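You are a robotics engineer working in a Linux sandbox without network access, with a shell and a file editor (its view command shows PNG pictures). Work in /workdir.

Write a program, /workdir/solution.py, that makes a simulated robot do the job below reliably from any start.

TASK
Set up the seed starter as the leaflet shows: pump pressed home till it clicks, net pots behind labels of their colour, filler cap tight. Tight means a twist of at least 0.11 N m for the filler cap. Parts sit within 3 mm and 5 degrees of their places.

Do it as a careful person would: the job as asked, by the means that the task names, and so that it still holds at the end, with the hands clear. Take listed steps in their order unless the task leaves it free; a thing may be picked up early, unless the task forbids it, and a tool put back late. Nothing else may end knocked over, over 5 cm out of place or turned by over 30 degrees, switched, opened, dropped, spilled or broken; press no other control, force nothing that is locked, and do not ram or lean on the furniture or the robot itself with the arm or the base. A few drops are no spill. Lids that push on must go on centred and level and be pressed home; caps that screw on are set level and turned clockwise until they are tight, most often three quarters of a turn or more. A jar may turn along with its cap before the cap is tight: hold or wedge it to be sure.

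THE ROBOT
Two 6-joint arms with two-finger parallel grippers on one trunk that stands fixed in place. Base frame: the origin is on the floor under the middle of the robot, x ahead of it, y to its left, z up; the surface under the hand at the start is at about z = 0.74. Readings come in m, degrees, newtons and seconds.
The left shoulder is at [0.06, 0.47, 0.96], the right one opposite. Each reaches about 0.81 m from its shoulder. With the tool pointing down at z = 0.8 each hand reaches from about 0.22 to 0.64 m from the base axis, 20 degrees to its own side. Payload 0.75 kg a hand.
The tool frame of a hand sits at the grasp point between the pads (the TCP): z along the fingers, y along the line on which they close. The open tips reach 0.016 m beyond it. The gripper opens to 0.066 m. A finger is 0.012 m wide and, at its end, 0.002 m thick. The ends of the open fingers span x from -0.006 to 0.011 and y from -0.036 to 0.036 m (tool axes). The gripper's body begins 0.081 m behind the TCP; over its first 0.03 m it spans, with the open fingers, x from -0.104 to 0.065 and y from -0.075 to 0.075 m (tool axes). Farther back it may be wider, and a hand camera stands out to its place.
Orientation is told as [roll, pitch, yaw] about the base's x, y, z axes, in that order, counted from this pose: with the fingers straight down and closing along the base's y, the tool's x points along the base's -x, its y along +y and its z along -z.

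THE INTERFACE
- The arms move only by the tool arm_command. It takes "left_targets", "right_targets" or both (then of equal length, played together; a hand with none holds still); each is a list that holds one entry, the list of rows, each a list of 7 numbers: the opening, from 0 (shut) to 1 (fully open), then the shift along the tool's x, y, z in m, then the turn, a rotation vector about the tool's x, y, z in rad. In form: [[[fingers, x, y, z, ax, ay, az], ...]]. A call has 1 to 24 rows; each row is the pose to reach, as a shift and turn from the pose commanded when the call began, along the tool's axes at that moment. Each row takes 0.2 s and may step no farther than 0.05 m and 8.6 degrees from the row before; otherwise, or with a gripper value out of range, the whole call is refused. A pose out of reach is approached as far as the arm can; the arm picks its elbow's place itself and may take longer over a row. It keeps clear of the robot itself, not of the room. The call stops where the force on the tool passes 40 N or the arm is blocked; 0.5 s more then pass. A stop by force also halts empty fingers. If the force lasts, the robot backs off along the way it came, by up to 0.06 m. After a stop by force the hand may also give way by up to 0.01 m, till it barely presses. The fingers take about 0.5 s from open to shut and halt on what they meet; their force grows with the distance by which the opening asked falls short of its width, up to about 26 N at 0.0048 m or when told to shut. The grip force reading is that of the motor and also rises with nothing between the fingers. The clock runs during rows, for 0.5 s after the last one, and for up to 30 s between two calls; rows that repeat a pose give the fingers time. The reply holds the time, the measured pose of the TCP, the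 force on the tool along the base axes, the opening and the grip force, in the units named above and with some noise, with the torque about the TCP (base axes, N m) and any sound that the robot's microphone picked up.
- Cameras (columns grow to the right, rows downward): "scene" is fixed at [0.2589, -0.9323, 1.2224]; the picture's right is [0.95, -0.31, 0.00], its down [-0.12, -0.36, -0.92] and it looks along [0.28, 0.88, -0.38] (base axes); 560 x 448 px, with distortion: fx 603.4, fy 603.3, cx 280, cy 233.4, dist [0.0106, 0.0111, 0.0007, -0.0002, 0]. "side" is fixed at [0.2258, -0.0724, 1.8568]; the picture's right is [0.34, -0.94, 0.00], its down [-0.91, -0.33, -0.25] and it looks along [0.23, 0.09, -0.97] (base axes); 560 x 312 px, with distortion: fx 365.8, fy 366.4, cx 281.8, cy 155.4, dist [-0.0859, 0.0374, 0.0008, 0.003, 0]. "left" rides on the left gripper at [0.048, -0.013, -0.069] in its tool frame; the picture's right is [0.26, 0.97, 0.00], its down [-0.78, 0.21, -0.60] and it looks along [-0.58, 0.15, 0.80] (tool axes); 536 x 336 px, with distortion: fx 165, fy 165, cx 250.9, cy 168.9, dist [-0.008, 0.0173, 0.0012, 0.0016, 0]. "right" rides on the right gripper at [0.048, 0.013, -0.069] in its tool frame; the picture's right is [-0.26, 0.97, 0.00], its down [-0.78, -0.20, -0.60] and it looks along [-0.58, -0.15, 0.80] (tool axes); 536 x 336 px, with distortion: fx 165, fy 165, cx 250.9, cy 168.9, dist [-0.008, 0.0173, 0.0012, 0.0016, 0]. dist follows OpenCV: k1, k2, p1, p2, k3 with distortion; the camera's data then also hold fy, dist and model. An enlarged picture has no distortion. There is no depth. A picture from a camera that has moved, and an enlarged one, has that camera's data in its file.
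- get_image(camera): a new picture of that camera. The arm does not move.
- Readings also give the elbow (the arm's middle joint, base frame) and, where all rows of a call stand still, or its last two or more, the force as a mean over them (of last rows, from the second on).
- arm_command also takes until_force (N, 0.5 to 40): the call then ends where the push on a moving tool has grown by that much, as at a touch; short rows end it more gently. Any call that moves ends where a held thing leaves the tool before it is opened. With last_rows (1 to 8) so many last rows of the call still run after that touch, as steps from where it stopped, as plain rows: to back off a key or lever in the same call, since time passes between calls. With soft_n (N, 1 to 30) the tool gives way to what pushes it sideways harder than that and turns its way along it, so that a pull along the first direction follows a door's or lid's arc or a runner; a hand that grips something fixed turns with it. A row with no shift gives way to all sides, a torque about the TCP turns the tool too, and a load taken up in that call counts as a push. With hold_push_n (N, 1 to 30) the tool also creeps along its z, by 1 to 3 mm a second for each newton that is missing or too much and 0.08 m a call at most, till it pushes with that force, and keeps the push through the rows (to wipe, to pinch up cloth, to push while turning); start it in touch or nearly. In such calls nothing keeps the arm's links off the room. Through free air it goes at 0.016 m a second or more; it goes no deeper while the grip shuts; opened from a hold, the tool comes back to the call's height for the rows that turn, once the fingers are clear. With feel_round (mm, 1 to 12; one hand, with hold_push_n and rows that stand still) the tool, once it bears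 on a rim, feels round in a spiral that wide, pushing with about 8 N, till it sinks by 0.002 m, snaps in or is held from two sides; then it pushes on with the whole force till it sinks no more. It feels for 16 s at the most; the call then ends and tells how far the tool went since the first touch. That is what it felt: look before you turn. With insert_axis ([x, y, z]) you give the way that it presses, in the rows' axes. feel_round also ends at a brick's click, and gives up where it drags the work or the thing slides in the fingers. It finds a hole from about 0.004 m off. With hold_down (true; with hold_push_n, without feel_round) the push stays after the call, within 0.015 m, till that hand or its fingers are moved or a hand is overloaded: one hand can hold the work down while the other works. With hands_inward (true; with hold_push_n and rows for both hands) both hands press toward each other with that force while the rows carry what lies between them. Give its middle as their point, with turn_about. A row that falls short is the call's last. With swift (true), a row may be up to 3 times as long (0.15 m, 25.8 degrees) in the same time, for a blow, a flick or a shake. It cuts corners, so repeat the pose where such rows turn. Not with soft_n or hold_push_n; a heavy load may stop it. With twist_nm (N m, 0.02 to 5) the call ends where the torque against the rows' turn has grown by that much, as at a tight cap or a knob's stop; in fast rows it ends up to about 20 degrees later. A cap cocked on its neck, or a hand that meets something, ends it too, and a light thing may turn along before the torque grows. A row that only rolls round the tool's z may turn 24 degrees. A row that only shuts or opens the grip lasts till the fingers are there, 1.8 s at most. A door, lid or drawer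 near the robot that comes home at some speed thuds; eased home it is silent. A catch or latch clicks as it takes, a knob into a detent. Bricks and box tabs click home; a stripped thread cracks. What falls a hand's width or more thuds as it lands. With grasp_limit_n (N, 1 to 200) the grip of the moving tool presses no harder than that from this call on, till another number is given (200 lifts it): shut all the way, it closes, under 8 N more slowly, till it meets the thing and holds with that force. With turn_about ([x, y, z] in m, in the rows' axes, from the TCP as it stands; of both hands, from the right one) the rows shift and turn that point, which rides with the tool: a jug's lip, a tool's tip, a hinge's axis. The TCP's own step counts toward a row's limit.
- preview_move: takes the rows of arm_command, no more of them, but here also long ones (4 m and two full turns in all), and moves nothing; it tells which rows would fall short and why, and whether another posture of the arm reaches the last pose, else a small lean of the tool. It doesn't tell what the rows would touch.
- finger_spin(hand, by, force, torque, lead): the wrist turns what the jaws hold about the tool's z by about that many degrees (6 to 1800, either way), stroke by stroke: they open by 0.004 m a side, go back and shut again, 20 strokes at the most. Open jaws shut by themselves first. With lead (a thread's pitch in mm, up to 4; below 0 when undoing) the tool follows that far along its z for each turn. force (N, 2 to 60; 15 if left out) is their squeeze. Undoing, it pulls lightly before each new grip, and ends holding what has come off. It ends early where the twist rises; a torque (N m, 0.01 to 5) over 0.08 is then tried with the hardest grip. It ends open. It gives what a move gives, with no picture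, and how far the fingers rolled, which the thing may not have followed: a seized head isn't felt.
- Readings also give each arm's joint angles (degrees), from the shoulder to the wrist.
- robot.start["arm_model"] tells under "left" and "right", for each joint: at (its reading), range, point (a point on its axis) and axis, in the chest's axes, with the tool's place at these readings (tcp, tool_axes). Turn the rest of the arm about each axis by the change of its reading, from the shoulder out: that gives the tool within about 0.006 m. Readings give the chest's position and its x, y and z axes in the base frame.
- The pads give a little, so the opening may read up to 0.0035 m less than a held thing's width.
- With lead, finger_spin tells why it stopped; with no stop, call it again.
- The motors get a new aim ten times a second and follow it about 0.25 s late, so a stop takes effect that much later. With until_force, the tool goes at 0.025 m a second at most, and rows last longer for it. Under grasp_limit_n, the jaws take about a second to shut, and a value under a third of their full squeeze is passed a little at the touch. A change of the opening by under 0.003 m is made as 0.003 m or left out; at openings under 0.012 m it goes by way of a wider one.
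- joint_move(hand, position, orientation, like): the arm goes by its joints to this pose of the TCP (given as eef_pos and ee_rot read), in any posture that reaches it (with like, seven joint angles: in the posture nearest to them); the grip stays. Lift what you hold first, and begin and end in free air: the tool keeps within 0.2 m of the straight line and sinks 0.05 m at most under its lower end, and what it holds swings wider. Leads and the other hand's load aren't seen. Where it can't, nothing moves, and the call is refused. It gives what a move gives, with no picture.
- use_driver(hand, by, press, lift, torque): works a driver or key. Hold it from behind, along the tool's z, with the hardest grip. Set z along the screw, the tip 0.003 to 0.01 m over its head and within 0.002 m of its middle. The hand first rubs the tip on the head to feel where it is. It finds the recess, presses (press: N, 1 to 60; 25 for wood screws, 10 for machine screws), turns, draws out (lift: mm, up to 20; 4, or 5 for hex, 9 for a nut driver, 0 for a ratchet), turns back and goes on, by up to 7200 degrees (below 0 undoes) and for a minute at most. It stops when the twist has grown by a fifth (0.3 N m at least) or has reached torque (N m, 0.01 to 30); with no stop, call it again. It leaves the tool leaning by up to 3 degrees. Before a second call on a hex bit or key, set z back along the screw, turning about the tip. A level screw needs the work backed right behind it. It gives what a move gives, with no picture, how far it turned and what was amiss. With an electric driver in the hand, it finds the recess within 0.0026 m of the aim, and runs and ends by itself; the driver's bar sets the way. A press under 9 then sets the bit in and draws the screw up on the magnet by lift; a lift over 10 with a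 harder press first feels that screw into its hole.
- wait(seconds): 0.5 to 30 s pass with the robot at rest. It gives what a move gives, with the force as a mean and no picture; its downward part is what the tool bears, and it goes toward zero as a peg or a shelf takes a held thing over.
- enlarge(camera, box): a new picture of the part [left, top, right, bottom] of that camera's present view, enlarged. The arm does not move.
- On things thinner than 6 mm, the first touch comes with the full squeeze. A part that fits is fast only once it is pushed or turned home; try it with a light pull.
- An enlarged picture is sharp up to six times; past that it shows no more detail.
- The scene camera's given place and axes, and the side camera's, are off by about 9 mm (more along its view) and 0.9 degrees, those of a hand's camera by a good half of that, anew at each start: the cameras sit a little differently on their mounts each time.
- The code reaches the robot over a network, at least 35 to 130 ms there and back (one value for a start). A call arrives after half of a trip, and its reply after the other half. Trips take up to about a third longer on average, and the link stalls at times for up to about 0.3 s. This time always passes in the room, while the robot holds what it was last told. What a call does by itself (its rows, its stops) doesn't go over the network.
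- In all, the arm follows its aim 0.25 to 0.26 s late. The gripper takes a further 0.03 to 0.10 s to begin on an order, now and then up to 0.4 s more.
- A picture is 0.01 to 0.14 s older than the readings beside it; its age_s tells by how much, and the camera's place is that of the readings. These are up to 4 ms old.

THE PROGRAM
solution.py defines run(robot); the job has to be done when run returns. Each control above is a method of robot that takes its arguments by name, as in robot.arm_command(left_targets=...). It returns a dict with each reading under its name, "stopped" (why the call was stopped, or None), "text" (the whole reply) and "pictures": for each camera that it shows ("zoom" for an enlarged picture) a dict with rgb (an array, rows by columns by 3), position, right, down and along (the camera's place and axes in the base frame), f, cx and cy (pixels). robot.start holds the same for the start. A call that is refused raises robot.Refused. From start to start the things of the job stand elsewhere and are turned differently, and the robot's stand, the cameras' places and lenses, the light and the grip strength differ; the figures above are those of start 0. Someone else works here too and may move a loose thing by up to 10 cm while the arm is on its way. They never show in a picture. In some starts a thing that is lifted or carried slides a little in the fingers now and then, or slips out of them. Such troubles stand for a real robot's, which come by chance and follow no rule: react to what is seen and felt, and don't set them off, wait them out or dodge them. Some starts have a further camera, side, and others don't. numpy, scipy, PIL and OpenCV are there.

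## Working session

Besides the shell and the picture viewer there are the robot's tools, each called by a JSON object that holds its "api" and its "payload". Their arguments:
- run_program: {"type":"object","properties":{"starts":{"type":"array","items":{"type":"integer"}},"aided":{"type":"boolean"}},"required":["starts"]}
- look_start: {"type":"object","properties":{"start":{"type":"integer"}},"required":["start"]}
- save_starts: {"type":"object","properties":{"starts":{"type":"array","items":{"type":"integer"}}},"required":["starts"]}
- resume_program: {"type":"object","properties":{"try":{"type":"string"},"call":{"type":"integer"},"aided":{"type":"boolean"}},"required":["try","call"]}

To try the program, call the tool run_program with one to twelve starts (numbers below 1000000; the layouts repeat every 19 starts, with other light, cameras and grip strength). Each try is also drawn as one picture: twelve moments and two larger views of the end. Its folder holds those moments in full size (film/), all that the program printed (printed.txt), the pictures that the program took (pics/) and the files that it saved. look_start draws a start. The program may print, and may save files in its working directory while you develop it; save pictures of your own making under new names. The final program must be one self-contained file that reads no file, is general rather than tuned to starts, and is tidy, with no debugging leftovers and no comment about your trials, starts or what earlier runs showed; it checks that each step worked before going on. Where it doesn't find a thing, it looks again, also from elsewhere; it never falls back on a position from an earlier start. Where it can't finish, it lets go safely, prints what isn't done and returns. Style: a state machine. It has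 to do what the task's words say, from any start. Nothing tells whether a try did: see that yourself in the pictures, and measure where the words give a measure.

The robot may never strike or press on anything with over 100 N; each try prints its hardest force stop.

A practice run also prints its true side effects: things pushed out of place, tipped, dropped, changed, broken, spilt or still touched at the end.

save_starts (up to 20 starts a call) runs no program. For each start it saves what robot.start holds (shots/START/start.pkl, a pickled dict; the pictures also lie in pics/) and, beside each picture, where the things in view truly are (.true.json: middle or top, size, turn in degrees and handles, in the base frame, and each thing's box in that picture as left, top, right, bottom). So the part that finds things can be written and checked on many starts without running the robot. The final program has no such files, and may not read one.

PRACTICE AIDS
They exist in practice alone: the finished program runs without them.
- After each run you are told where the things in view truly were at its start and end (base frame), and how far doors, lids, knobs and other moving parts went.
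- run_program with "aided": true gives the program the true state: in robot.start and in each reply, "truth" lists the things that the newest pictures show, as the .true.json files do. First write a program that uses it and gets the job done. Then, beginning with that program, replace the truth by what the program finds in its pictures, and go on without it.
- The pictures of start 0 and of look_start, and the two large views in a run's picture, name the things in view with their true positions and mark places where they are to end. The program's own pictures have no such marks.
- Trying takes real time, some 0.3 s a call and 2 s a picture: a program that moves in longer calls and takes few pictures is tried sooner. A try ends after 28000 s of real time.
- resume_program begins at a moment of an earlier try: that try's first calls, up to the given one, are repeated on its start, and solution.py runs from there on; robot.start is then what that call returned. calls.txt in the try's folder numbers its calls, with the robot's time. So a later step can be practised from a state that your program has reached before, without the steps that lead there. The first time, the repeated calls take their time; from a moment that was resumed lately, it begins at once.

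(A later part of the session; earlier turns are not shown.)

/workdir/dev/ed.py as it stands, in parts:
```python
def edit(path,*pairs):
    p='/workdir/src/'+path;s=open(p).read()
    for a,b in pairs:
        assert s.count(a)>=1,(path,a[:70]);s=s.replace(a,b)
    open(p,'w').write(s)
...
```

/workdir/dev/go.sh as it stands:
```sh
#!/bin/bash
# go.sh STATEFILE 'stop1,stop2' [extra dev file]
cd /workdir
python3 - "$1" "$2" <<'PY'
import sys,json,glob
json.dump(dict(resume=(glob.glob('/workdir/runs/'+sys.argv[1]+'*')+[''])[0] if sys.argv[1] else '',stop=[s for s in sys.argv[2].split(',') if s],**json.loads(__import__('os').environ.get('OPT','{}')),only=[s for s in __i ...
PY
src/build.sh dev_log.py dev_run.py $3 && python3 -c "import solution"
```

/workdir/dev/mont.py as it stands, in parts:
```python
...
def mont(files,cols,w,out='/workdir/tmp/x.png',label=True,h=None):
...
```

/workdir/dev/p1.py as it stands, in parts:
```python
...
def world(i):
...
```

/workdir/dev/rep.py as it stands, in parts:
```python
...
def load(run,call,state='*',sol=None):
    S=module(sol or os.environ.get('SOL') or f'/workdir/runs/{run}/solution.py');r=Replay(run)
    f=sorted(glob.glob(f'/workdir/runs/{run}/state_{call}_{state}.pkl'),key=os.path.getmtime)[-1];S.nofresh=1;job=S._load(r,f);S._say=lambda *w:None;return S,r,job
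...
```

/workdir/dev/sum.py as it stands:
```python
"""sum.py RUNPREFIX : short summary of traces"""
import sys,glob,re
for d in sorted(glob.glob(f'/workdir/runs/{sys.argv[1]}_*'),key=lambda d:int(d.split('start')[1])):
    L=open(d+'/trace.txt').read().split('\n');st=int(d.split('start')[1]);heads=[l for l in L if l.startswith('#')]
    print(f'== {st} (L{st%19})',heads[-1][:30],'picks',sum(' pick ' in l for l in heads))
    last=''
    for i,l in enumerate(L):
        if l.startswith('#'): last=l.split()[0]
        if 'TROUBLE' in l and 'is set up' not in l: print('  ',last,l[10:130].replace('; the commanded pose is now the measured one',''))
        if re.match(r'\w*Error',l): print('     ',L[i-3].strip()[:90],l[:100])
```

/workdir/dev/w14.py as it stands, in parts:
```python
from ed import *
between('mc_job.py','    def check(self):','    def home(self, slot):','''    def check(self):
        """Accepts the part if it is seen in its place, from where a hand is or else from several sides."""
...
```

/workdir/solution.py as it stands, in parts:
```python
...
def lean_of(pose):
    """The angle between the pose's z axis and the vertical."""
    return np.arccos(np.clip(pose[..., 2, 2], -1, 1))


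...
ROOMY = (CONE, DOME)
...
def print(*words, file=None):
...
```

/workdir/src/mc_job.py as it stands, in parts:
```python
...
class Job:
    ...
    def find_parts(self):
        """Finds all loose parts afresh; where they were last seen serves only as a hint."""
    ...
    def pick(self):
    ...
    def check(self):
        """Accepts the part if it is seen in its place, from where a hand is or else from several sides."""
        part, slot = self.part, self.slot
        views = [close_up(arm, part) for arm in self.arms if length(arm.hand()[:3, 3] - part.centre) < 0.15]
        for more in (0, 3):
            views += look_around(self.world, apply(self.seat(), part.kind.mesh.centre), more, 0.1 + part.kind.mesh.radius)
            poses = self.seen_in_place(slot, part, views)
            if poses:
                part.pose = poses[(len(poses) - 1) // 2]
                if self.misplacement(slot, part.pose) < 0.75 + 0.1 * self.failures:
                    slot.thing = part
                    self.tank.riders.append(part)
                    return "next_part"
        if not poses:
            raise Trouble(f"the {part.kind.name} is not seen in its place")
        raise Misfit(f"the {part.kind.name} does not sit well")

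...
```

```bash
cd /workdir/dev; python3 - <<'E'
from ed import *
edit('mc_job.py',("< 0.75 + 0.1 * self.failures:","< (0.75 if slot.kind in ROOMY else 0.9) + 0.1 * self.failures:"))
E
cd ..; dev/go.sh '' ''
cd dev; cat > w15.py <<'E'
import rep
S,r,job=rep.load('022_start55',94,'find_parts',sol='/workdir/solution.py');job.world.doubts=[]
print(job.find_parts(),len(job.world.things),job.world.fixtures.__len__())
S,r,job=rep.load('022_start41',402,'pick',sol='/workdir/solution.py');job.world.doubts=[];S._say=print
print(job.pick(),S.lean_of(job.part.pose)/S.DEG)
E
./L w15.py
```

```text
{"resume": "", "stop": [], "only": []}
read_labels 15 4
     sight #406 pump m0.52 s0.96 t0.92 [ 2.7 -3.8  0.3] [ 0.6 -0.3  2. ]
     sight #406 pump m0.82 s0.95 t0.91 [ 1.6 -5.8 -0.4] [-0.6  0.3 -0.3]
plan 105.29087898462267
```

{"api": "run_program", "payload": {"starts": [57,58,59,61,66,68,71,72], "aided": true}}

```text
start 57: the program ran to its end; ended at 1449 s after 1000 calls; force stops 0; side effects: none; picture: runs/023_start57/film.png
truly, at the start (base frame, m): seed starter tank middle [0.577, -0.04, 0.791], turned -90.0 degrees; grow deck middle [0.44, -0.04, 0.756], turned -90.0 degrees; green net pot middle [0.51, 0.215, 0.77], turned -90.0 degrees; peat cone middle [0.66, 0.12, 0.772], turned -112.0 degrees; sprouting dome middle [0.255, -0.226, 0.759], turned -157.0 degrees; purple net pot middle [0.498, 0.295, 0.77], turned -123.0 degrees; peat cone middle [0.456, 0.362, 0.764], turned 35.0 degrees; sprouting dome middle [0.297, -0.13, 0.759], turned -33.0 degrees; orange net pot middle [0.504, 0.156, 0.77], turned -5.0 degrees; peat cone middle [0.585, 0.327, 0.772], turned 133.0 degrees; sprouting dome middle [0.468, -0.262, 0.767], turned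 -84.0 degrees; lamp post middle [0.525, -0.22, 0.819], turned -90.0 degrees; lamp hood middle [0.589, -0.38, 0.759], turned 72.0 degrees; water pump middle [0.435, 0.135, 0.771], turned -90.0 degrees; filler cap middle [0.435, 0.225, 0.756], turned -90.0 degrees; green potting mat middle [0.545, -0.04, 0.751], turned -90.0 degrees
truly, at the end (base frame, m): seed starter tank middle [0.297, -0.002, 0.783], turned -90.0 degrees; grow deck middle [0.275, -0.002, 0.804], turned 90.0 degrees; green net pot middle [0.275, 0.062, 0.803], turned -5.0 degrees; peat cone middle [0.276, -0.001, 0.808], turned 152.0 degrees; sprouting dome middle [0.275, 0.062, 0.832], turned 102.0 degrees; purple net pot middle [0.275, -0.002, 0.803], turned 178.0 degrees; peat cone middle [0.275, 0.062, 0.808], turned -79.0 degrees; sprouting dome middle [0.275, -0.002, 0.832], turned 68.0 degrees; orange net pot middle [0.274, -0.067, 0.803], turned -48.0 degrees; peat cone middle [0.274, -0.068, 0.808], turned 75.0 degrees; sprouting dome middle [0.274, -0.066, 0.832], turned -72.0 degrees; lamp post middle [0.338, -0.002, 0.873], turned -90.0 degrees; lamp hood middle [0.295, -0.002, 0.929], turned -90.0 degrees; water pump middle [0.275, -0.034, 0.771], turned 58.0 degrees; filler cap middle [0.335, 0.086, 0.81], turned 71.0 degrees

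start 58: the program ran to its end; ended at 1182 s after 798 calls; force stops 0; side effects: none; picture: runs/023_start58/film.png
truly, at the start (base frame, m): seed starter tank middle [0.576, 0.053, 0.791], turned -90.0 degrees; grow deck middle [0.439, 0.054, 0.756], turned -90.0 degrees; green net pot middle [0.522, 0.302, 0.77], turned -153.0 degrees; peat cone middle [0.561, 0.248, 0.772], turned -89.0 degrees; sprouting dome middle [0.257, 0.025, 0.759], turned -117.0 degrees; purple net pot middle [0.51, 0.384, 0.77], turned -90.0 degrees; peat cone middle [0.635, 0.326, 0.772], turned -122.0 degrees; sprouting dome middle [0.469, -0.139, 0.767], turned -63.0 degrees; orange net pot middle [0.509, 0.234, 0.77], turned -90.0 degrees; peat cone middle [0.668, 0.406, 0.772], turned -166.0 degrees; sprouting dome middle [0.447, -0.242, 0.767], turned -171.0 degrees; lamp post middle [0.523, -0.126, 0.819], turned -90.0 degrees; lamp hood middle [0.577, -0.321, 0.759], turned -85.0 degrees; water pump middle [0.434, 0.229, 0.771], turned -90.0 degrees; filler cap middle [0.435, 0.319, 0.756], turned -90.0 degrees; green potting mat middle [0.544, 0.053, 0.751], turned -90.0 degrees
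truly, at the end (base frame, m): seed starter tank middle [0.308, -0.002, 0.783], turned -91.0 degrees; grow deck middle [0.286, -0.001, 0.804], turned 89.0 degrees; green net pot middle [0.286, 0.063, 0.803], turned -96.0 degrees; peat cone middle [0.286, 0.063, 0.808], turned 93.0 degrees; sprouting dome middle [0.285, -0.002, 0.832], turned -134.0 degrees; purple net pot middle [0.286, -0.002, 0.803], turned -164.0 degrees; peat cone middle [0.286, -0.002, 0.808], turned 144.0 degrees; sprouting dome middle [0.286, 0.062, 0.832], turned 63.0 degrees; orange net pot middle [0.284, -0.065, 0.803], turned 163.0 degrees; peat cone middle [0.284, -0.065, 0.808], turned 119.0 degrees; sprouting dome middle [0.285, -0.065, 0.832], turned -83.0 degrees; lamp post middle [0.349, -0.003, 0.873], turned -91.0 degrees; lamp hood middle [0.306, -0.002, 0.929], turned -91.0 degrees; water pump middle [0.285, -0.034, 0.771], turned 103.0 degrees; filler cap middle [0.348, 0.085, 0.81], turned 104.0 degrees

start 59: the program ran to its end; ended at 1342 s after 918 calls; force stops 0; side effects: none; picture: runs/023_start59/film.png
truly, at the start (base frame, m): seed starter tank middle [0.577, 0.01, 0.791], turned -90.0 degrees; grow deck middle [0.362, 0.023, 0.754], turned -35.0 degrees; green net pot middle [0.51, 0.265, 0.77], turned -90.0 degrees; peat cone middle [0.57, 0.169, 0.772], turned -163.0 degrees; sprouting dome middle [0.304, -0.219, 0.759], turned 50.0 degrees; purple net pot middle [0.51, 0.34, 0.77], turned -90.0 degrees; peat cone middle [0.448, 0.413, 0.764], turned 157.0 degrees; sprouting dome middle [0.47, -0.233, 0.767], turned -173.0 degrees; orange net pot middle [0.51, 0.19, 0.77], turned -90.0 degrees; peat cone middle [0.563, 0.334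, 0.772], turned 1.0 degrees; sprouting dome middle [0.344, -0.297, 0.759], turned 79.0 degrees; lamp post middle [0.525, -0.17, 0.819], turned -90.0 degrees; lamp hood middle [0.615, -0.337, 0.759], turned 170.0 degrees; water pump middle [0.435, 0.185, 0.771], turned -90.0 degrees; filler cap middle [0.44, 0.282, 0.756], turned 173.0 degrees; green potting mat middle [0.545, 0.01, 0.751], turned -90.0 degrees
truly, at the end (base frame, m): seed starter tank middle [0.302, -0.004, 0.783], turned -90.0 degrees; grow deck middle [0.281, -0.004, 0.804], turned -90.0 degrees; green net pot middle [0.28, 0.059, 0.803], turned -37.0 degrees; peat cone middle [0.281, 0.06, 0.808], turned 112.0 degrees; sprouting dome middle [0.281, 0.06, 0.832], turned -46.0 degrees; purple net pot middle [0.28, -0.005, 0.803], turned -106.0 degrees; peat cone middle [0.28, -0.068, 0.808], turned -157.0 degrees; sprouting dome middle [0.281, -0.005, 0.832], turned -155.0 degrees; orange net pot middle [0.28, -0.068, 0.803], turned -172.0 degrees; peat cone middle [0.28, -0.005, 0.808], turned 98.0 degrees; sprouting dome middle [0.28, -0.068, 0.832], turned 135.0 degrees; lamp post middle [0.344, -0.004, 0.873], turned -90.0 degrees; lamp hood middle [0.3, -0.004, 0.929], turned -90.0 degrees; water pump middle [0.28, -0.036, 0.771], turned -86.0 degrees; filler cap middle [0.34, 0.084, 0.81], turned 27.0 degrees

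start 61: the program ran to its end; ended at 1832 s after 1226 calls; force stops 0; side effects: none; picture: runs/023_start61/film.png
truly, at the start (base frame, m): seed starter tank middle [0.573, 0.012, 0.791], turned -90.0 degrees; grow deck middle [0.436, 0.013, 0.756], turned -90.0 degrees; green net pot middle [0.507, 0.267, 0.77], turned -90.0 degrees; peat cone middle [0.686, 0.225, 0.772], turned 92.0 degrees; sprouting dome middle [0.304, 0.037, 0.759], turned 78.0 degrees; purple net pot middle [0.502, 0.378, 0.77], turned -127.0 degrees; peat cone middle [0.622, 0.368, 0.772], turned -170.0 degrees; sprouting dome middle [0.411, -0.219, 0.767], turned -92.0 degrees; orange net pot middle [0.507, 0.192, 0.77], turned -90.0 degrees; peat cone middle [0.623, 0.317, 0.772], turned 21.0 degrees; sprouting dome middle [0.435, -0.358, 0.767], turned -100.0 degrees; lamp post middle [0.52, -0.168, 0.819], turned -90.0 degrees; lamp hood middle [0.601, -0.362, 0.759], turned -52.0 degrees; water pump middle [0.432, 0.188, 0.771], turned -90.0 degrees; filler cap middle [0.412, 0.294, 0.756], turned -108.0 degrees; green potting mat middle [0.541, 0.012, 0.751], turned -90.0 degrees
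truly, at the end (base frame, m): seed starter tank middle [0.307, -0.004, 0.783], turned -90.0 degrees; grow deck middle [0.285, -0.004, 0.804], turned 90.0 degrees; green net pot middle [0.285, 0.059, 0.803], turned -32.0 degrees; peat cone middle [0.286, -0.004, 0.808], turned -41.0 degrees; sprouting dome middle [0.286, -0.004, 0.832], turned 139.0 degrees; purple net pot middle [0.286, -0.004, 0.803], turned 169.0 degrees; peat cone middle [0.285, -0.068, 0.808], turned 119.0 degrees; sprouting dome middle [0.284, 0.059, 0.832], turned -151.0 degrees; orange net pot middle [0.285, -0.068, 0.803], turned 170.0 degrees; peat cone middle [0.286, 0.059, 0.808], turned -70.0 degrees; sprouting dome middle [0.285, -0.068, 0.832], turned -26.0 degrees; lamp post middle [0.351, -0.003, 0.873], turned -90.0 degrees; lamp hood middle [0.225, 0.01, 0.792], turned -90.0 degrees; water pump middle [0.285, -0.036, 0.771], turned 99.0 degrees; filler cap middle [0.345, 0.084, 0.81], turned 60.0 degrees

start 66: the program ran to its end; ended at 1122 s after 802 calls; force stops 0; side effects: none; picture: runs/023_start66/film.png
truly, at the start (base frame, m): seed starter tank middle [0.577, -0.04, 0.791], turned -90.0 degrees; grow deck middle [0.423, -0.012, 0.756], turned -94.0 degrees; green net pot middle [0.51, 0.215, 0.77], turned -90.0 degrees; peat cone middle [0.642, 0.128, 0.772], turned 7.0 degrees; sprouting dome middle [0.278, -0.273, 0.759], turned -117.0 degrees; purple net pot middle [0.51, 0.29, 0.77], turned -90.0 degrees; peat cone middle [0.651, 0.213, 0.772], turned -103.0 degrees; sprouting dome middle [0.451, -0.186, 0.767], turned 144.0 degrees; orange net pot middle [0.497, 0.16, 0.77], turned -81.0 degrees; peat cone middle [0.578, 0.342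, 0.772], turned -60.0 degrees; sprouting dome middle [0.291, -0.356, 0.759], turned 12.0 degrees; lamp post middle [0.525, -0.22, 0.819], turned -90.0 degrees; lamp hood middle [0.587, -0.365, 0.759], turned 38.0 degrees; water pump middle [0.433, 0.148, 0.763], turned -49.0 degrees; filler cap middle [0.425, 0.234, 0.756], turned -17.0 degrees; green potting mat middle [0.545, -0.04, 0.751], turned -90.0 degrees
truly, at the end (base frame, m): seed starter tank middle [0.314, -0.004, 0.783], turned -91.0 degrees; grow deck middle [0.292, -0.004, 0.804], turned 88.0 degrees; green net pot middle [0.293, 0.059, 0.803], turned -15.0 degrees; peat cone middle [0.292, 0.059, 0.808], turned -103.0 degrees; sprouting dome middle [0.293, 0.06, 0.832], turned 133.0 degrees; purple net pot middle [0.292, -0.004, 0.803], turned 130.0 degrees; peat cone middle [0.291, -0.003, 0.808], turned 162.0 degrees; sprouting dome middle [0.291, -0.004, 0.832], turned 141.0 degrees; orange net pot middle [0.29, -0.068, 0.803], turned -79.0 degrees; peat cone middle [0.288, -0.068, 0.808], turned -62.0 degrees; sprouting dome middle [0.289, -0.068, 0.832], turned -78.0 degrees; lamp post middle [0.355, -0.006, 0.873], turned -91.0 degrees; lamp hood middle [0.311, -0.005, 0.929], turned -91.0 degrees; water pump middle [0.291, -0.036, 0.771], turned 104.0 degrees; filler cap middle [0.354, 0.083, 0.81], turned -152.0 degrees

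start 68: the program ran to its end; ended at 1357 s after 966 calls; force stops 0; side effects: none; picture: runs/023_start68/film.png
truly, at the start (base frame, m): seed starter tank middle [0.577, -0.04, 0.791], turned -90.0 degrees; grow deck middle [0.34, -0.078, 0.753], turned 119.0 degrees; green net pot middle [0.51, 0.215, 0.77], turned -90.0 degrees; peat cone middle [0.655, 0.152, 0.772], turned 134.0 degrees; sprouting dome middle [0.464, -0.276, 0.767], turned -172.0 degrees; purple net pot middle [0.51, 0.29, 0.77], turned -90.0 degrees; peat cone middle [0.689, 0.215, 0.772], turned -97.0 degrees; sprouting dome middle [0.343, -0.234, 0.759], turned 167.0 degrees; orange net pot middle [0.51, 0.14, 0.77], turned -90.0 degrees; peat cone middle [0.644, 0.319, 0.772], turned -149.0 degrees; sprouting dome middle [0.386, -0.361, 0.765], turned 87.0 degrees; lamp post middle [0.525, -0.22, 0.819], turned -90.0 degrees; lamp hood middle [0.629, -0.312, 0.759], turned -90.0 degrees; water pump middle [0.435, 0.135, 0.771], turned -90.0 degrees; filler cap middle [0.435, 0.225, 0.756], turned -90.0 degrees; green potting mat middle [0.545, -0.04, 0.751], turned -90.0 degrees
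truly, at the end (base frame, m): seed starter tank middle [0.307, -0.005, 0.783], turned -92.0 degrees; grow deck middle [0.284, -0.003, 0.804], turned -92.0 degrees; green net pot middle [0.287, 0.061, 0.803], turned -22.0 degrees; peat cone middle [0.286, 0.062, 0.808], turned 31.0 degrees; sprouting dome middle [0.284, -0.003, 0.832], turned -171.0 degrees; purple net pot middle [0.284, -0.003, 0.803], turned 119.0 degrees; peat cone middle [0.285, -0.002, 0.808], turned 159.0 degrees; sprouting dome middle [0.287, 0.061, 0.832], turned 111.0 degrees; orange net pot middle [0.281, -0.067, 0.803], turned 93.0 degrees; peat cone middle [0.281, -0.067, 0.808], turned 160.0 degrees; sprouting dome middle [0.282, -0.067, 0.832], turned 23.0 degrees; lamp post middle [0.348, -0.006, 0.873], turned -92.0 degrees; lamp hood middle [0.305, -0.005, 0.929], turned -92.0 degrees; water pump middle [0.284, -0.036, 0.771], turned 73.0 degrees; filler cap middle [0.348, 0.082, 0.81], turned 121.0 degrees

start 71: the program ran to its end; ended at 1468 s after 999 calls; force stops 0; side effects: none; picture: runs/023_start71/film.png
truly, at the start (base frame, m): seed starter tank middle [0.554, 0.039, 0.791], turned 158.0 degrees; grow deck middle [0.326, 0.154, 0.748], turned -93.0 degrees; green net pot middle [0.574, 0.268, 0.77], turned 57.0 degrees; peat cone middle [0.579, -0.105, 0.772], turned 11.0 degrees; sprouting dome middle [0.504, -0.118, 0.767], turned 23.0 degrees; purple net pot middle [0.56, 0.34, 0.77], turned -90.0 degrees; peat cone middle [0.596, 0.412, 0.764], turned -149.0 degrees; sprouting dome middle [0.374, -0.329, 0.759], turned -77.0 degrees; orange net pot middle [0.56, 0.19, 0.77], turned -90.0 degrees; peat cone middle [0.679, 0.366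, 0.772], turned 141.0 degrees; sprouting dome middle [0.272, -0.156, 0.759], turned -129.0 degrees; lamp post middle [0.575, -0.17, 0.819], turned -90.0 degrees; lamp hood middle [0.534, -0.325, 0.759], turned 96.0 degrees; water pump middle [0.485, 0.185, 0.771], turned -90.0 degrees; filler cap middle [0.485, 0.275, 0.756], turned -90.0 degrees; green potting mat middle [0.595, 0.01, 0.751], turned -90.0 degrees
truly, at the end (base frame, m): seed starter tank middle [0.308, 0.017, 0.783], turned 89.0 degrees; grow deck middle [0.329, 0.016, 0.804], turned -91.0 degrees; green net pot middle [0.328, -0.047, 0.803], turned 62.0 degrees; peat cone middle [0.328, -0.046, 0.808], turned 150.0 degrees; sprouting dome middle [0.33, 0.016, 0.832], turned 83.0 degrees; purple net pot middle [0.329, 0.016, 0.803], turned 61.0 degrees; peat cone middle [0.329, 0.016, 0.808], turned -12.0 degrees; sprouting dome middle [0.332, 0.08, 0.832], turned 79.0 degrees; orange net pot middle [0.332, 0.08, 0.803], turned -178.0 degrees; peat cone middle [0.331, 0.081, 0.808], turned 16.0 degrees; sprouting dome middle [0.328, -0.047, 0.832], turned -105.0 degrees; lamp post middle [0.385, -0.22, 0.811], turned 121.0 degrees; lamp hood middle [0.534, -0.325, 0.759], turned 96.0 degrees; water pump middle [0.331, 0.049, 0.771], turned -102.0 degrees; filler cap middle [0.268, -0.07, 0.81], turned -91.0 degrees

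start 72: the program ran to its end; ended at 1976 s after 1302 calls; force stops 0; side effects: none; picture: runs/023_start72/film.png
truly, at the start (base frame, m): seed starter tank middle [0.577, 0.06, 0.791], turned -90.0 degrees; grow deck middle [0.396, 0.137, 0.756], turned 168.0 degrees; green net pot middle [0.491, 0.296, 0.77], turned 84.0 degrees; peat cone middle [0.563, 0.24, 0.772], turned -67.0 degrees; sprouting dome middle [0.307, 0.042, 0.759], turned -22.0 degrees; purple net pot middle [0.51, 0.39, 0.77], turned -90.0 degrees; peat cone middle [0.672, 0.34, 0.772], turned -97.0 degrees; sprouting dome middle [0.306, -0.076, 0.759], turned 34.0 degrees; orange net pot middle [0.51, 0.24, 0.77], turned -90.0 degrees; peat cone middle [0.683, 0.284, 0.772], turned -85.0 degrees; sprouting dome middle [0.385, -0.32, 0.764], turned 7.0 degrees; lamp post middle [0.525, -0.12, 0.819], turned -90.0 degrees; lamp hood middle [0.549, -0.321, 0.761], turned -3.0 degrees; water pump middle [0.435, 0.235, 0.771], turned -90.0 degrees; filler cap middle [0.435, 0.325, 0.756], turned -90.0 degrees; green potting mat middle [0.545, 0.06, 0.751], turned -90.0 degrees
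truly, at the end (base frame, m): seed starter tank middle [0.299, 0.002, 0.783], turned -90.0 degrees; grow deck middle [0.276, 0.001, 0.804], turned 90.0 degrees; green net pot middle [0.275, 0.064, 0.803], turned -6.0 degrees; peat cone middle [0.275, 0.066, 0.808], turned -51.0 degrees; sprouting dome middle [0.275, 0.064, 0.832], turned -38.0 degrees; purple net pot middle [0.276, 0.002, 0.803], turned -164.0 degrees; peat cone middle [0.275, -0.061, 0.808], turned 166.0 degrees; sprouting dome middle [0.276, 0.001, 0.832], turned 31.0 degrees; orange net pot middle [0.275, -0.062, 0.803], turned 174.0 degrees; peat cone middle [0.275, 0.001, 0.808], turned -173.0 degrees; sprouting dome middle [0.275, -0.062, 0.832], turned 80.0 degrees; lamp post middle [0.349, 0.005, 0.865], turned -91.0 degrees; lamp hood middle [0.549, -0.321, 0.761], turned -3.0 degrees; water pump middle [0.276, -0.03, 0.771], turned 105.0 degrees; filler cap middle [0.337, 0.089, 0.81], turned 34.0 degrees
```

```bash
cd /workdir; python3 dev/sum.py 023
```

```text
== 57 (L0) #998 t1441 clear_hands lamp ho picks 19
   #104 pick: the fingers met something on their way to a grip
   #591 carry: the right arm was stopped on its way: stopped in row 6 (right hand): the held thing left the tool; the commanded 
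== 58 (L1) #796 t1175 clear_hands lamp ho picks 16
   #686 fit: the tank is not where it was
== 59 (L2) #916 t1334 clear_hands lamp ho picks 16
   #124 carry: the left arm was stopped on its way: stopped in row 19 (left hand): the held thing left the tool; the commanded p
   #338 pick: the purple net pot is not where it was
== 61 (L4) #1224 t1823 clear_hands   picks 18
   #725 pick: the right hand was stopped: stopped in row 6 (right hand): the held thing left the tool; the commanded pose is now
   #829 carry: the right arm was stopped on its way: stopped in row 5 (right hand): the held thing left the tool; the commanded 
   #992 search: the lamp hood was not found
   #1181 search: the lamp hood was not found
   #1224 Not fitted: lamp hood
== 66 (L9) #800 t1114 clear_hands lamp ho picks 18
== 68 (L11) #964 t1349 clear_hands lamp ho picks 18
   #116 carry: the left arm was stopped on its way: stopped in row 6 (left hand): the held thing left the tool; the commanded po
   #370 pick: the fingers shut to 0 mm instead of 40
== 71 (L14) #990 t1450 clear_hands lamp po picks 16
   #278 carry: the left arm was stopped on its way: stopped in row 13 (left hand): the held thing left the tool; the commanded p
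   #795 carry: the lamp post is not seen in the fingers
   #868 carry: no free way for the right arm
   #936 carry: no free way for the right arm
   #990 find_tank: no free way for the right arm
   #990 survey_table: no free way for the right arm
   #990 survey_table: no free way for the right arm
   #990 survey_table: no free way for the right arm
   #990 survey_table: no free way for the right arm
   #990 survey_table: no free way for the right arm
   #990 survey_table: no free way for the right arm
   #990 Not fitted: lamp post, lamp hood
== 72 (L15) #1299 t1967 clear_hands   picks 19
   #207 pick: the pump is not where it was
   #350 carry: the left arm was stopped on its way: stopped in row 5 (left hand): the held thing left the tool; the commanded po
   #894 check: the lamp post does not sit well
   #906 pick: the lamp post is not where it was
   #1069 search: the lamp post was not found
   #1255 search: the lamp post was not found
   #1299 Not fitted: lamp post, lamp hood
```

```bash
cd /workdir/runs; f(){ awk -v a=$2 -v b=$3 '/^#/{n=substr($1,2)+0} n>=a&&n<=b' $1/trace.txt | grep -v -E '^(Traceback|  File|    [a-z~]|   +[~^]|<run|$)' | cut -c1-${4:-130}; }; f 023_start61 795 830; echo; f 023_start71 775 800 | uniq | head -50; echo; f 023_start72 850 910
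```

```text
#818 t1125 find_parts lamp hood 
#818 t1125 read_labels lamp hood 
#818 t1125 next_part lamp hood 
#818 t1125 plan lamp hood 
#818 t1125 pick lamp hood right lean 20 w22 cost 1.7
     sight #823 lamp hood m0.81 s0.54 t1.00 [ 0.2 -0.1 -0.1] [-0.1  0.4 -0.1]
     sight #828 lamp hood m0.70 s0.36 t1.00 [0.1 0.  0. ] [-0.1 -0.1  0.4]
     grasp True [-0.3  0.1  0.1] [-0.1 -0.1 -0.4] w 21.9
#829 t1143 plan lamp hood 
#829 t1143 carry lamp hood right lean 20 w22 cost 0.8
  TROUBLE carry: the right arm was stopped on its way: stopped in row 5 (right hand): the held thing left the tool; the commanded 

#785 t1168 next_part filler cap 
#785 t1168 plan lamp post 
#785 t1168 pick lamp post right lean 15 w14 cost 0.9
     sight #788 lamp post m0.80 s1.00 t0.89 [-0.4 -1.3  0.4] [-1.   0.1 -0.4]
     sight #794 lamp post m0.63 s0.36 t0.69 [-0.3  1.4 -0.4] [-1.4 -0.2 -0.6]
     grasp True [-1.3  0.3  0.8] [0.4 1.4 0.6] w 12.9
#795 t1182 plan lamp post 
#795 t1182 carry lamp post right lean 16 w14 cost 0.2
     sight #800 lamp post m0.45 s0.34 t0.69 [ 0.2 -0.1  0.8] [ 2.1 -0.2  0.4]
     sight #800 lamp post m0.40 s0.34 t0.69 [ 0.1 -2.2 -1.1] [ 4.5 -0.3  0.3]
     sight #800 lamp post m0.36 s0.46 t0.75 [ 0.4 -3.8  2.3] [ 6.3 -1.  -0.2]
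     sight #800 lamp post m0.36 s0.36 t0.66 [ 0.4 -3.3 -0.9] [-1.9  0.1 -0.4]
     sight #800 lamp post m0.26 s0.54 t0.75 [ -0.9  -3.7 -12.6] [19.7  4.9 -3.7]
     sight #800 lamp post m0.23 s0.28 t0.57 [-0.1 -0.2 -0.2] [-6.1 -0.7 -0.3]
     sight #800 lamp post m0.16 s0.42 t0.94 [ 0.   1.3 -1.9] [-4.3 -0.3  0.2]
     sight #800 lamp post m0.17 s0.71 t0.87 [-0.6 -1.5 -3.5] [-1.  -1.7 -1.8]
     sight #800 lamp post m0.21 s0.42 t0.92 [  0.2 -10.4  -1.8] [14.6  0.4 -1.3]
     sight #800 lamp post m0.39 s0.41 t0.97 [ 0.6 -3.3  6.4] [ 3.  -0.1  1.4]
     sight #800 lamp post m0.15 s0.35 t0.98 [ 0.1 -0.1  0.9] [ 3.6 -0.1  0.1]
     sight #800 lamp post m0.29 s0.36 t0.98 [-0.2  2.3 -6.9] [ 3.9 -0.1 -0.3]
     grasp False [0. 0. 0.] [0. 0. 0.] w 12.9
  TROUBLE carry: the lamp post is not seen in the fingers
#800 t1190 recover lamp post 

#854 t1204 check filler cap 
     sight #855 filler cap m0.83 s0.75 t0.98 [ 0.3  0.1 -0.3] [ 0.4 -0.1 -1.6]
     sight #855 filler cap m0.84 s0.75 t0.97 [ 0.3  0.  -0. ] [ 0.   0.  -0.7]
     TRUE filler cap [-87.  39.  70.] yaw 124 tilt 0 | believed [-88.   38.3  70. ]
#855 t1204 next_part filler cap 
#855 t1204 plan lamp post 
#855 t1204 pick lamp post right lean 14 w14 cost 0.4
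     sight #860 lamp post m0.77 s1.00 t0.60 [-1.7 -1.6 -0.1] [0.2 1.3 0.3]
     sight #870 lamp post m0.68 s0.65 t0.56 [0.6 3.7 0.4] [-3.   0.5 -1.5]
     grasp True [-3.7 -0.6  0.6] [-0.   3.   1.6] w 12.8
#871 t1227 plan lamp post 
#871 t1227 carry lamp post right lean 18 w14 cost 0.2
     sight #875 lamp post m0.81 s0.64 t0.62 [ 0.5  0.3 -0.5] [ 2.1 -0.6 -1.5]
     sight #875 lamp post m0.82 s0.67 t0.60 [ 0.5  1.9 -0.3] [-1.7  0.4 -1. ]
     sight #875 lamp post m0.84 s0.35 t0.99 [ 0.1  0.1 -0.1] [-0.1  0.1  0.3]
     grasp True [-1.9 -1.1  1.6] [ 0.8 -0.3  2.1] w 12.8
#875 t1232 fit lamp post 
     sight #876 tank m0.90 s0.22 t0.98 [0.1 0.5 0.4] [ 0.2 -0.1 -0.1]
     sight #876 tank m0.91 s0.22 t0.97 [0.  0.3 0.2] [ 0.1 -0.  -0. ]
     lower to 20.8 1.0 -> [-1.5 -1.3 23.5] [-0.8, -0.6, 1.1]  
     lower to 19.3  -> [ 6.   6.7 23.8] [-1.7, -3.5, 0.1]  
     lower to 19.3  -> [10.3 14.2 22.7] [-1.9, -0.1, 2.9]  
     lower to 19.3  -> [10.8 17.9 21.6] [-3.2, -0.4, 1.1]  
     lower to 15.0 2.0 -> [ 6.2 17.8 13.5] [-5.2, -0.7, 1.8]  
     lower to -0.5  -> [ 6.6 17.4 -0.3] [-5.9, 0.7, 3.1]  
     lower to -1.0 12.0 -> [ 6.5 17.3 -0.8] [-6.2, -0.7, 7.4]  
     lower to -1.0 22.0 -> [ 6.4 17.2 -0.7] [-5.4, 0.7, 16.3]  
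     lower to -1.0 32.0 -> [ 6.4 17.4 -1.1] [-6.8, 0.3, 22.9]  
#890 t1259 secure lamp post 
#894 t1264 check lamp post 
     sight #896 lamp post m0.51 s0.42 t0.76 [-2.9  0.5  0. ] [ 0.3 -0.1  0.4]
     sight #896 lamp post m0.55 s0.40 t0.76 [-2.9  0.6 -0. ] [ 0.  -0.   0.3]
     sight #906 lamp post m0.51 s0.42 t0.76 [-2.9  0.5  0. ] [ 0.3 -0.1  0.4]
     sight #906 lamp post m0.55 s0.40 t0.76 [-2.9  0.6 -0. ] [ 0.  -0.   0.3]
     sight #906 lamp post m0.41 s1.00 t1.00 [ 0.1 -1.3 -0.2] [ 1.8 -0.4 -0.1]
     sight #906 lamp post m0.41 s0.91 t1.00 [ 0.1 -0.  -0. ] [-0.  -0.3 -0.1]
     sight #906 lamp post m0.45 s0.93 t1.00 [-2.4  2.3  1.2] [-1.2 -2.8  1.3]
     sight #906 lamp post m0.13 s0.88 t0.99 [-5.5 -1.1 -0. ] [-0.  -0.2 -0.4]
     sight #906 lamp post m0.31 s0.77 t0.69 [-1.1  0.1  0.4] [ 0.3 -0.4  0.3]
     sight #906 lamp post m0.32 s0.78 t0.70 [-1.2 -0.2 -0. ] [-0.  -0.1  0.2]
  TROUBLE check: the lamp post does not sit well
     TRUE lamp post [ -4.  24. 133.] yaw 4 tilt 0 | believed [ -0.6  41.1 133. ]
#906 t1283 retry lamp post 
#906 t1283 plan lamp post 
#906 t1283 pick lamp post left lean 14 w14 cost 0.3
     sight #910 lamp post m0.25 s0.79 t0.60 [2.  2.6 0.6] [-0.8 -0.7  2.3]
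  TROUBLE pick: the lamp post is not where it was
#910 t1293 recover lamp post 
```

```bash
cd /workdir; ls runs/023_start61/film | head -20; cat > dev/w16.py <<'E'
import cv2,glob,mont
ims=[]
for s in (61,71,72):
    f=sorted(glob.glob(f'/workdir/runs/023_start{s}/film/*'));im=cv2.imread([x for x in f if 'png' in x or 'jpg' in x][-1]);print(im.shape,f[-1]);ims.append(im)
mont.mont(ims,3,480)
E
cd dev; ./L w16.py
```

```text
00_0s.png
01_46s.png
02_108s.png
03_190s.png
04_300s.png
05_457s.png
06_626s.png
07_813s.png
08_999s.png
09_1236s.png
10_1525s.png
11_1832s.png
(400, 640, 3) /workdir/runs/023_start61/film/11_1832s.png
(400, 640, 3) /workdir/runs/023_start71/film/11_1468s.png
(400, 640, 3) /workdir/runs/023_start72/film/11_1976s.png
```

View /workdir/tmp/x.png

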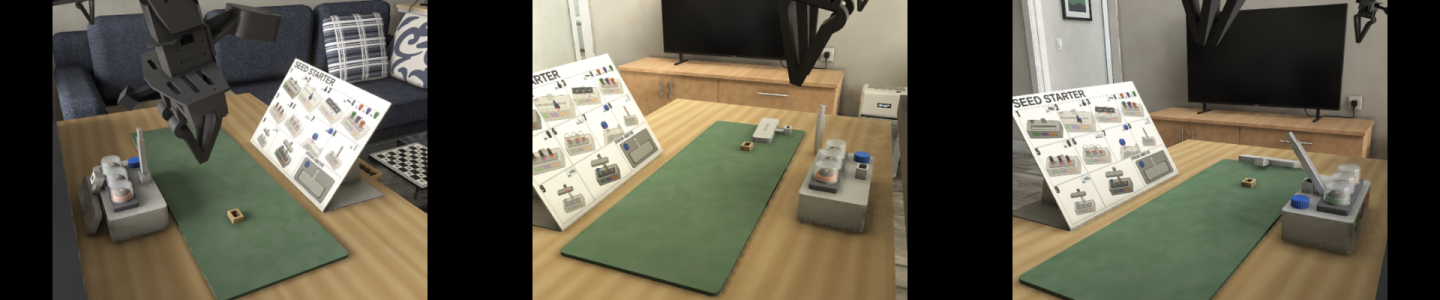

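```bash
cd /workdir/dev; cat > sl.py <<'E'
import pickle,glob,sys,numpy as np
for pat in sys.argv[1:]:
  for f in sorted(glob.glob(f'/workdir/runs/{pat}*/log.pkl')):
    L=pickle.load(open(f,'rb'))['calls'];forces={}
    for i,(n,a,r,note,_) in enumerate(L):
        if 'left the tool' in str(r.get('stopped')):
            s='left' if 'left_targets' in a else 'right';p=L[i-1][2];rows=np.array(a[s+'_targets'][0]);k=int(r['stopped'].split('row ')[1].split()[0])
            j=i
            while not L[j][1].get('grasp_limit_n'): j-=1
            st=np.diff(np.vstack([np.zeros(7),rows])[:,1:],axis=0)
            print(f.split('/')[3],i+1,note,'row %d/%d'%(k,len(rows)),'held %.0fs'%(r['time']-L[j][2]['time']),'grip',L[j+1][2].get(s+'_gripper_force'),'at',np.round(r[s+'_eef_pos'],2),'step mm',np.linalg.norm(st[max(k-3,0):k,:3],axis=1).round(3)*1e3,'deg',np.degrees(np.linalg.norm(st[max(k-3,0):k,3:],axis=1)).round(),r.get('heard'))
E
./L sl.py 020 021 022 023; cd ../runs; f(){ awk -v a=$2 -v b=$3 '/^#/{n=substr($1,2)+0} n>=a&&n<=b' $1/trace.txt | grep -v -E '^(Traceback|  File|    [a-z~]|   +[~^]|<run|$)' | cut -c1-${4:-130}; }; f 023_start61 725 736
```

```text
020_start19 115 carry deck row 4/21 held 5s grip 32.3 at [ 0.45 -0.02  0.89] step mm [25. 25. 25.] deg [2. 2. 2.] None
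021_start32 173 carry deck row 5/21 held 6s grip 33.2 at [ 0.42 -0.03  0.9 ] step mm [23. 23. 23.] deg [2. 2. 2.] None
022_start44 238 carry pump row 21/21 held 10s grip 27.9 at [0.44 0.09 0.85] step mm [7. 6. 6.] deg [6. 6. 6.] None
023_start57 592 carry dome row 6/18 held 5s grip 7.2 at [ 0.37 -0.18  0.85] step mm [23. 24. 24.] deg [6. 6. 6.] None
023_start59 125 carry deck row 19/19 held 8s grip 30.8 at [0.34 0.29 0.79] step mm [13. 13.  0.] deg [2. 2. 0.] None
023_start61 735 pick lamp hood row 6/6 held 3s grip 32.8 at [ 0.46 -0.34  0.81] step mm [4. 4. 4.] deg [0. 0. 0.] None
023_start61 831 carry lamp hood row 5/9 held 9s grip 33.1 at [ 0.35 -0.01  1.05] step mm [16. 13. 13.] deg [2. 1. 1.] thud
023_start68 118 carry deck row 6/13 held 11s grip 33.7 at [0.37 0.31 0.87] step mm [21. 21. 21.] deg [7. 7. 7.] None
023_start71 279 carry purple net pot row 13/21 held 8s grip 11.9 at [0.44 0.09 0.91] step mm [26. 26. 26.] deg [6. 6. 6.] thud
023_start72 351 carry deck row 5/21 held 5s grip 32.7 at [0.37 0.27 0.85] step mm [24. 25. 25.] deg [1. 0. 0.] None
#725 t1008 plan lamp hood 
#725 t1008 pick lamp hood right lean 9 w22 cost 1.4
     sight #728 lamp hood m0.83 s0.53 t1.00 [-0.1  0.2  0.3] [ 0.3 -0.1  0.1]
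     sight #734 lamp hood m0.79 s0.36 t1.00 [ 0.3 -0.4 -0.4] [-0.3 -0.2 -0. ]
     grasp True [-0.3 -0.1  0.3] [ 0.1 -0.3  0. ] w 21.9
  TROUBLE pick: the right hand was stopped: stopped in row 6 (right hand): the held thing left the tool; the commanded pose is now
#735 t1018 recover lamp hood 
```

```bash
cd /workdir/runs; for d in 022_* 023_*; do awk -v d=$d '/^#/{h=$0} /grasp/ && h ~ /carry lamp/ {split(h,a," "); print d, a[5], a[6], a[8], a[9], $0}' $d/trace.txt; done | sed 's/     grasp//' | sort -k2,2 -s | cut -c5-110; echo; for d in 022_* 023_*; do echo $d $(awk '/^#/{h=$0} /lower to/ && h ~ /fit lamp post/ {sub(/.*-> /,""); sub(/\] .*/,"]"); gsub(/ +/," "); print}' $d/trace.txt | head -12 | awk '{printf "%s",$0}' | cut -c1-150); done | cut -c5-
```

```text
start43 hood right 10 w22  True [ 0.1 -0.2 -0.1] [-0.1 -0.2  0.2] w 21.8
start48 hood right 9 w22  True [ 0.4 -0.1  2.5] [ 1.1 -0.3  0.2] w 21.8
start50 hood right 31 w22  True [ 0.1 -0.1  0.3] [-0.1 -0.2  0. ] w 22.0
start50 hood right 9 w22  True [ 0.2  0.  -0.1] [ 0.  -0.2  0.1] w 21.7
start51 hood right 20 w28  True [-0.1 -0.4  0.4] [ 0.2 -0.2  0.1] w 27.9
start51 hood right 9 w22  True [ 0.1 -0.1 -0.1] [ 0.1 -0.1  0.3] w 21.8
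start54 hood right 0 w22  True [-0.1 -0.   0.6] [ 0.3  0.  -0. ] w 21.7
start55 hood right 9 w22  True [ 0.1  0.  -0.6] [ 0.4  0.1 -0.2] w 22.0
start55 hood right 10 w22  True [ 0.1  0.  -0.1] [-0.3  0.2  0.1] w 22.0
start57 hood right 10 w22  True [1.  0.  6.5] [ 2.3  0.3 -0.5] w 21.9
start58 hood right 19 w22  True [ 0.2  0.2 -0.2] [ 0.1  0.1 -0. ] w 21.9
start58 hood right 19 w22  True [-0. -0. -0.] [ 0.3 -0.1 -0. ] w 21.9
start59 hood right 9 w22  True [ 0.1  0.2 -0.2] [ 0.1  0.  -0. ] w 22.0
start61 hood right 9 w22  True [-0.  -0.3  0.5] [-0.4 -0.5  0.4] w 21.9
start66 hood right 9 w22  True [-0.3 -0.2  0.7] [ 0.2 -0.1  0.2] w 21.8
start68 hood right 20 w28  True [-0.  -0.2  0.3] [ 0.3 -0.2 -0. ] w 27.8
start68 hood right 9 w22  True [ 0.1 -0.1 -0.1] [ 0.1 -0.5  0.3] w 21.8
start43 post right 16 w14  True [ 0.3 -0.3 -0. ] [-0.2 -2.7 -1.6] w 12.9
start48 post right 10 w14  True [-2.5 -0.1  2.8] [0.3 5.3 0.4] w 13.0
start50 post right 16 w14  True [-1.5 -0.4  2.1] [ 1.1 -0.9  1.2] w 12.9
start51 post right 14 w14  True [-1.3 -0.1  0.1] [ 0.1 -0.4 -0.2] w 12.9
start54 post right 13 w14  True [-1.9 -0.6  1.9] [ 0.1  0.4 -0.5] w 12.9
start55 post right 1 w14  True [-0.3 -0.   0.1] [-0.4  1.3  0. ] w 13.0
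start57 post right 14 w14  True [-0.8 -0.2  0.1] [-0.  -0.8 -0.6] w 12.9
start58 post right 15 w14  True [-1.3 -0.3  1.8] [-0.1 -1.3 -1. ] w 12.9
start59 post right 15 w14  True [-0.8 -0.1  0.1] [-0.2 -0.7 -0.3] w 13.0
start61 post right 15 w14  True [-1.4 -0.3 -0.1] [ 0.2 -1.  -1.1] w 13.0
start66 post right 14 w14  True [-0.5 -0.1  0.1] [-0.1 -1.  -0.2] w 12.9
start68 post right 15 w14  True [-0.8  0.2  0.2] [ 0.5 -1.7 -0.9] w 13.0
start71 post right 16 w14  False [0. 0. 0.] [0. 0. 0.] w 12.9
start72 post right 18 w14  True [-1.9 -1.1  1.6] [ 0.8 -0.3  2.1] w 12.8

start41
start43 [-1.6 -0.9 21.9][-0.3 -0.3 17.5][ 0. 0.3 15. ][ 0.5 0.7 12.6][ 0.7 0.3 13. ][ 0.4 0.4 -0. ][-0.1 0.8 0. ][ 0. 0.7 -0. ][-1. 0.9 -0.3]
start44
start48 [-2.2 -0.9 23.3][-0. 0.3 23.4][ 0. 0.4 22.3][ 0.2 0.7 21. ][-0.3 -0.3 14.7][-1. -0.1 0.9][-0.8 -0.2 -0.8][-0.7 -0.3 -0.8][-0.6 -0.2 -0.9]
start50 [-2.1 -1.5 23.2][ 0.6 2.3 23.1][ 6.4 9.7 22.4][ 4.2 11.4 22.1][ 2.4 10.5 21.8][ 0.8 2.8 24.5][-6.6 -7.4 24.2][ -8.9 -12.2 22. ][-6.6 -9. 22. ][-7.6 -6
start51 [-1.2 -1.8 22.6][-0.1 -0. 20.6][ 0.5 0.4 19. ][ 1.3 0.8 17.2][ 1.5 0.2 14.4][ 0.7 0.5 -0.3][ 0.4 0.5 -0.2][ 0.7 0.7 -0.3][ 0.7 0.4 -0.3]
start54 [-1.2 -1.9 23.8][ 0.4 1.7 22.5][ 3.7 7.7 22.5][ 7.1 11.5 22.1][ 1.9 8.7 21.8][ 0.7 2.4 25.6][-5. -7.7 23.2][-5.4 -8.6 22.6][-6.2 -6.1 22.5][-7.4 -2.2
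start55 [-2.3 -1.7 22.3][ 0.7 -0.6 21.2][ 0.9 -0.4 18.7][ 1.4 0.1 16.8][ 0.5 0.1 14.1][ 0.5 -0.2 -0.5][ 0.4 -0.3 -1.6][ 0.5 -0.5 -1.8][ 0.5 -0.6 -1.8]
start57 [-1.5 -1.5 22.7][-0.1 0.3 20.8][ 1. 0.5 18.2][ 1.4 1.1 16.9][ 0.9 0.1 14.7][ 0.6 0.5 -0.2][ 0.4 0.5 -0.2][ 0.2 0.3 -0.4][ 0.5 0.1 -0.5]
start58 [-1.9 -1.5 22.6][-0.4 0.5 21.6][ 1. 1.4 18.9][ 1.1 1.4 17.2][ 1.4 0.8 13.9][0.8 1.1 0.3][ 0.8 1.2 -0.2][ 1. 0.5 -0.4][-0.2 0.3 -0.4]
start59 [-1.3 -1.8 24.7][ 0.4 1.4 24.3][ 5.3 7.8 24.7][ 8.4 13.2 24. ][ 4.3 11.7 23.9][ 2.5 1.4 23.8][-1.8 -1.8 25.2][-3.4 -1.4 24. ][-3.5 -2.3 23.9][-3.9 -1.
start61 [-2.3 -1.6 23.6][ 0.2 0.1 21.9][ 0.3 0.5 19.1][ 0.7 0.4 17.1][ 0.3 0.4 14.4][0.1 0.7 0.7][-0.3 0.7 0.6][-0.2 0.5 0.7][-0.1 0.3 0.6]
start66 [-2.6 -3.2 23.4][ 0.9 -0.5 20.8][ 1. -0.3 18.7][ 1.2 0.2 18. ][ 0.4 0.2 13.6][ 0.6 0.2 -0.9][ 0.7 0.3 -0.8][-0.3 0.1 -1.1][-0.3 0.2 -1.1]
start68 [-1.2 -1.7 22.6][ 0.5 0.5 20. ][ 0.7 0.8 18.4][ 1.2 1.1 17.5][ 0.9 0.4 14.1][0.7 0.9 0.7][ 0.8 0.5 -0.3][ 0.8 0.4 -0.4][ 0.9 -0.5 -0.8]
start71
start72 [-1.5 -1.3 23.5][ 6. 6.7 23.8][10.3 14.2 22.7][10.8 17.9 21.6][ 6.2 17.8 13.5][ 6.6 17.4 -0.3][ 6.5 17.3 -0.8][ 6.4 17.2 -0.7][ 6.4 17.4 -1.1]
```

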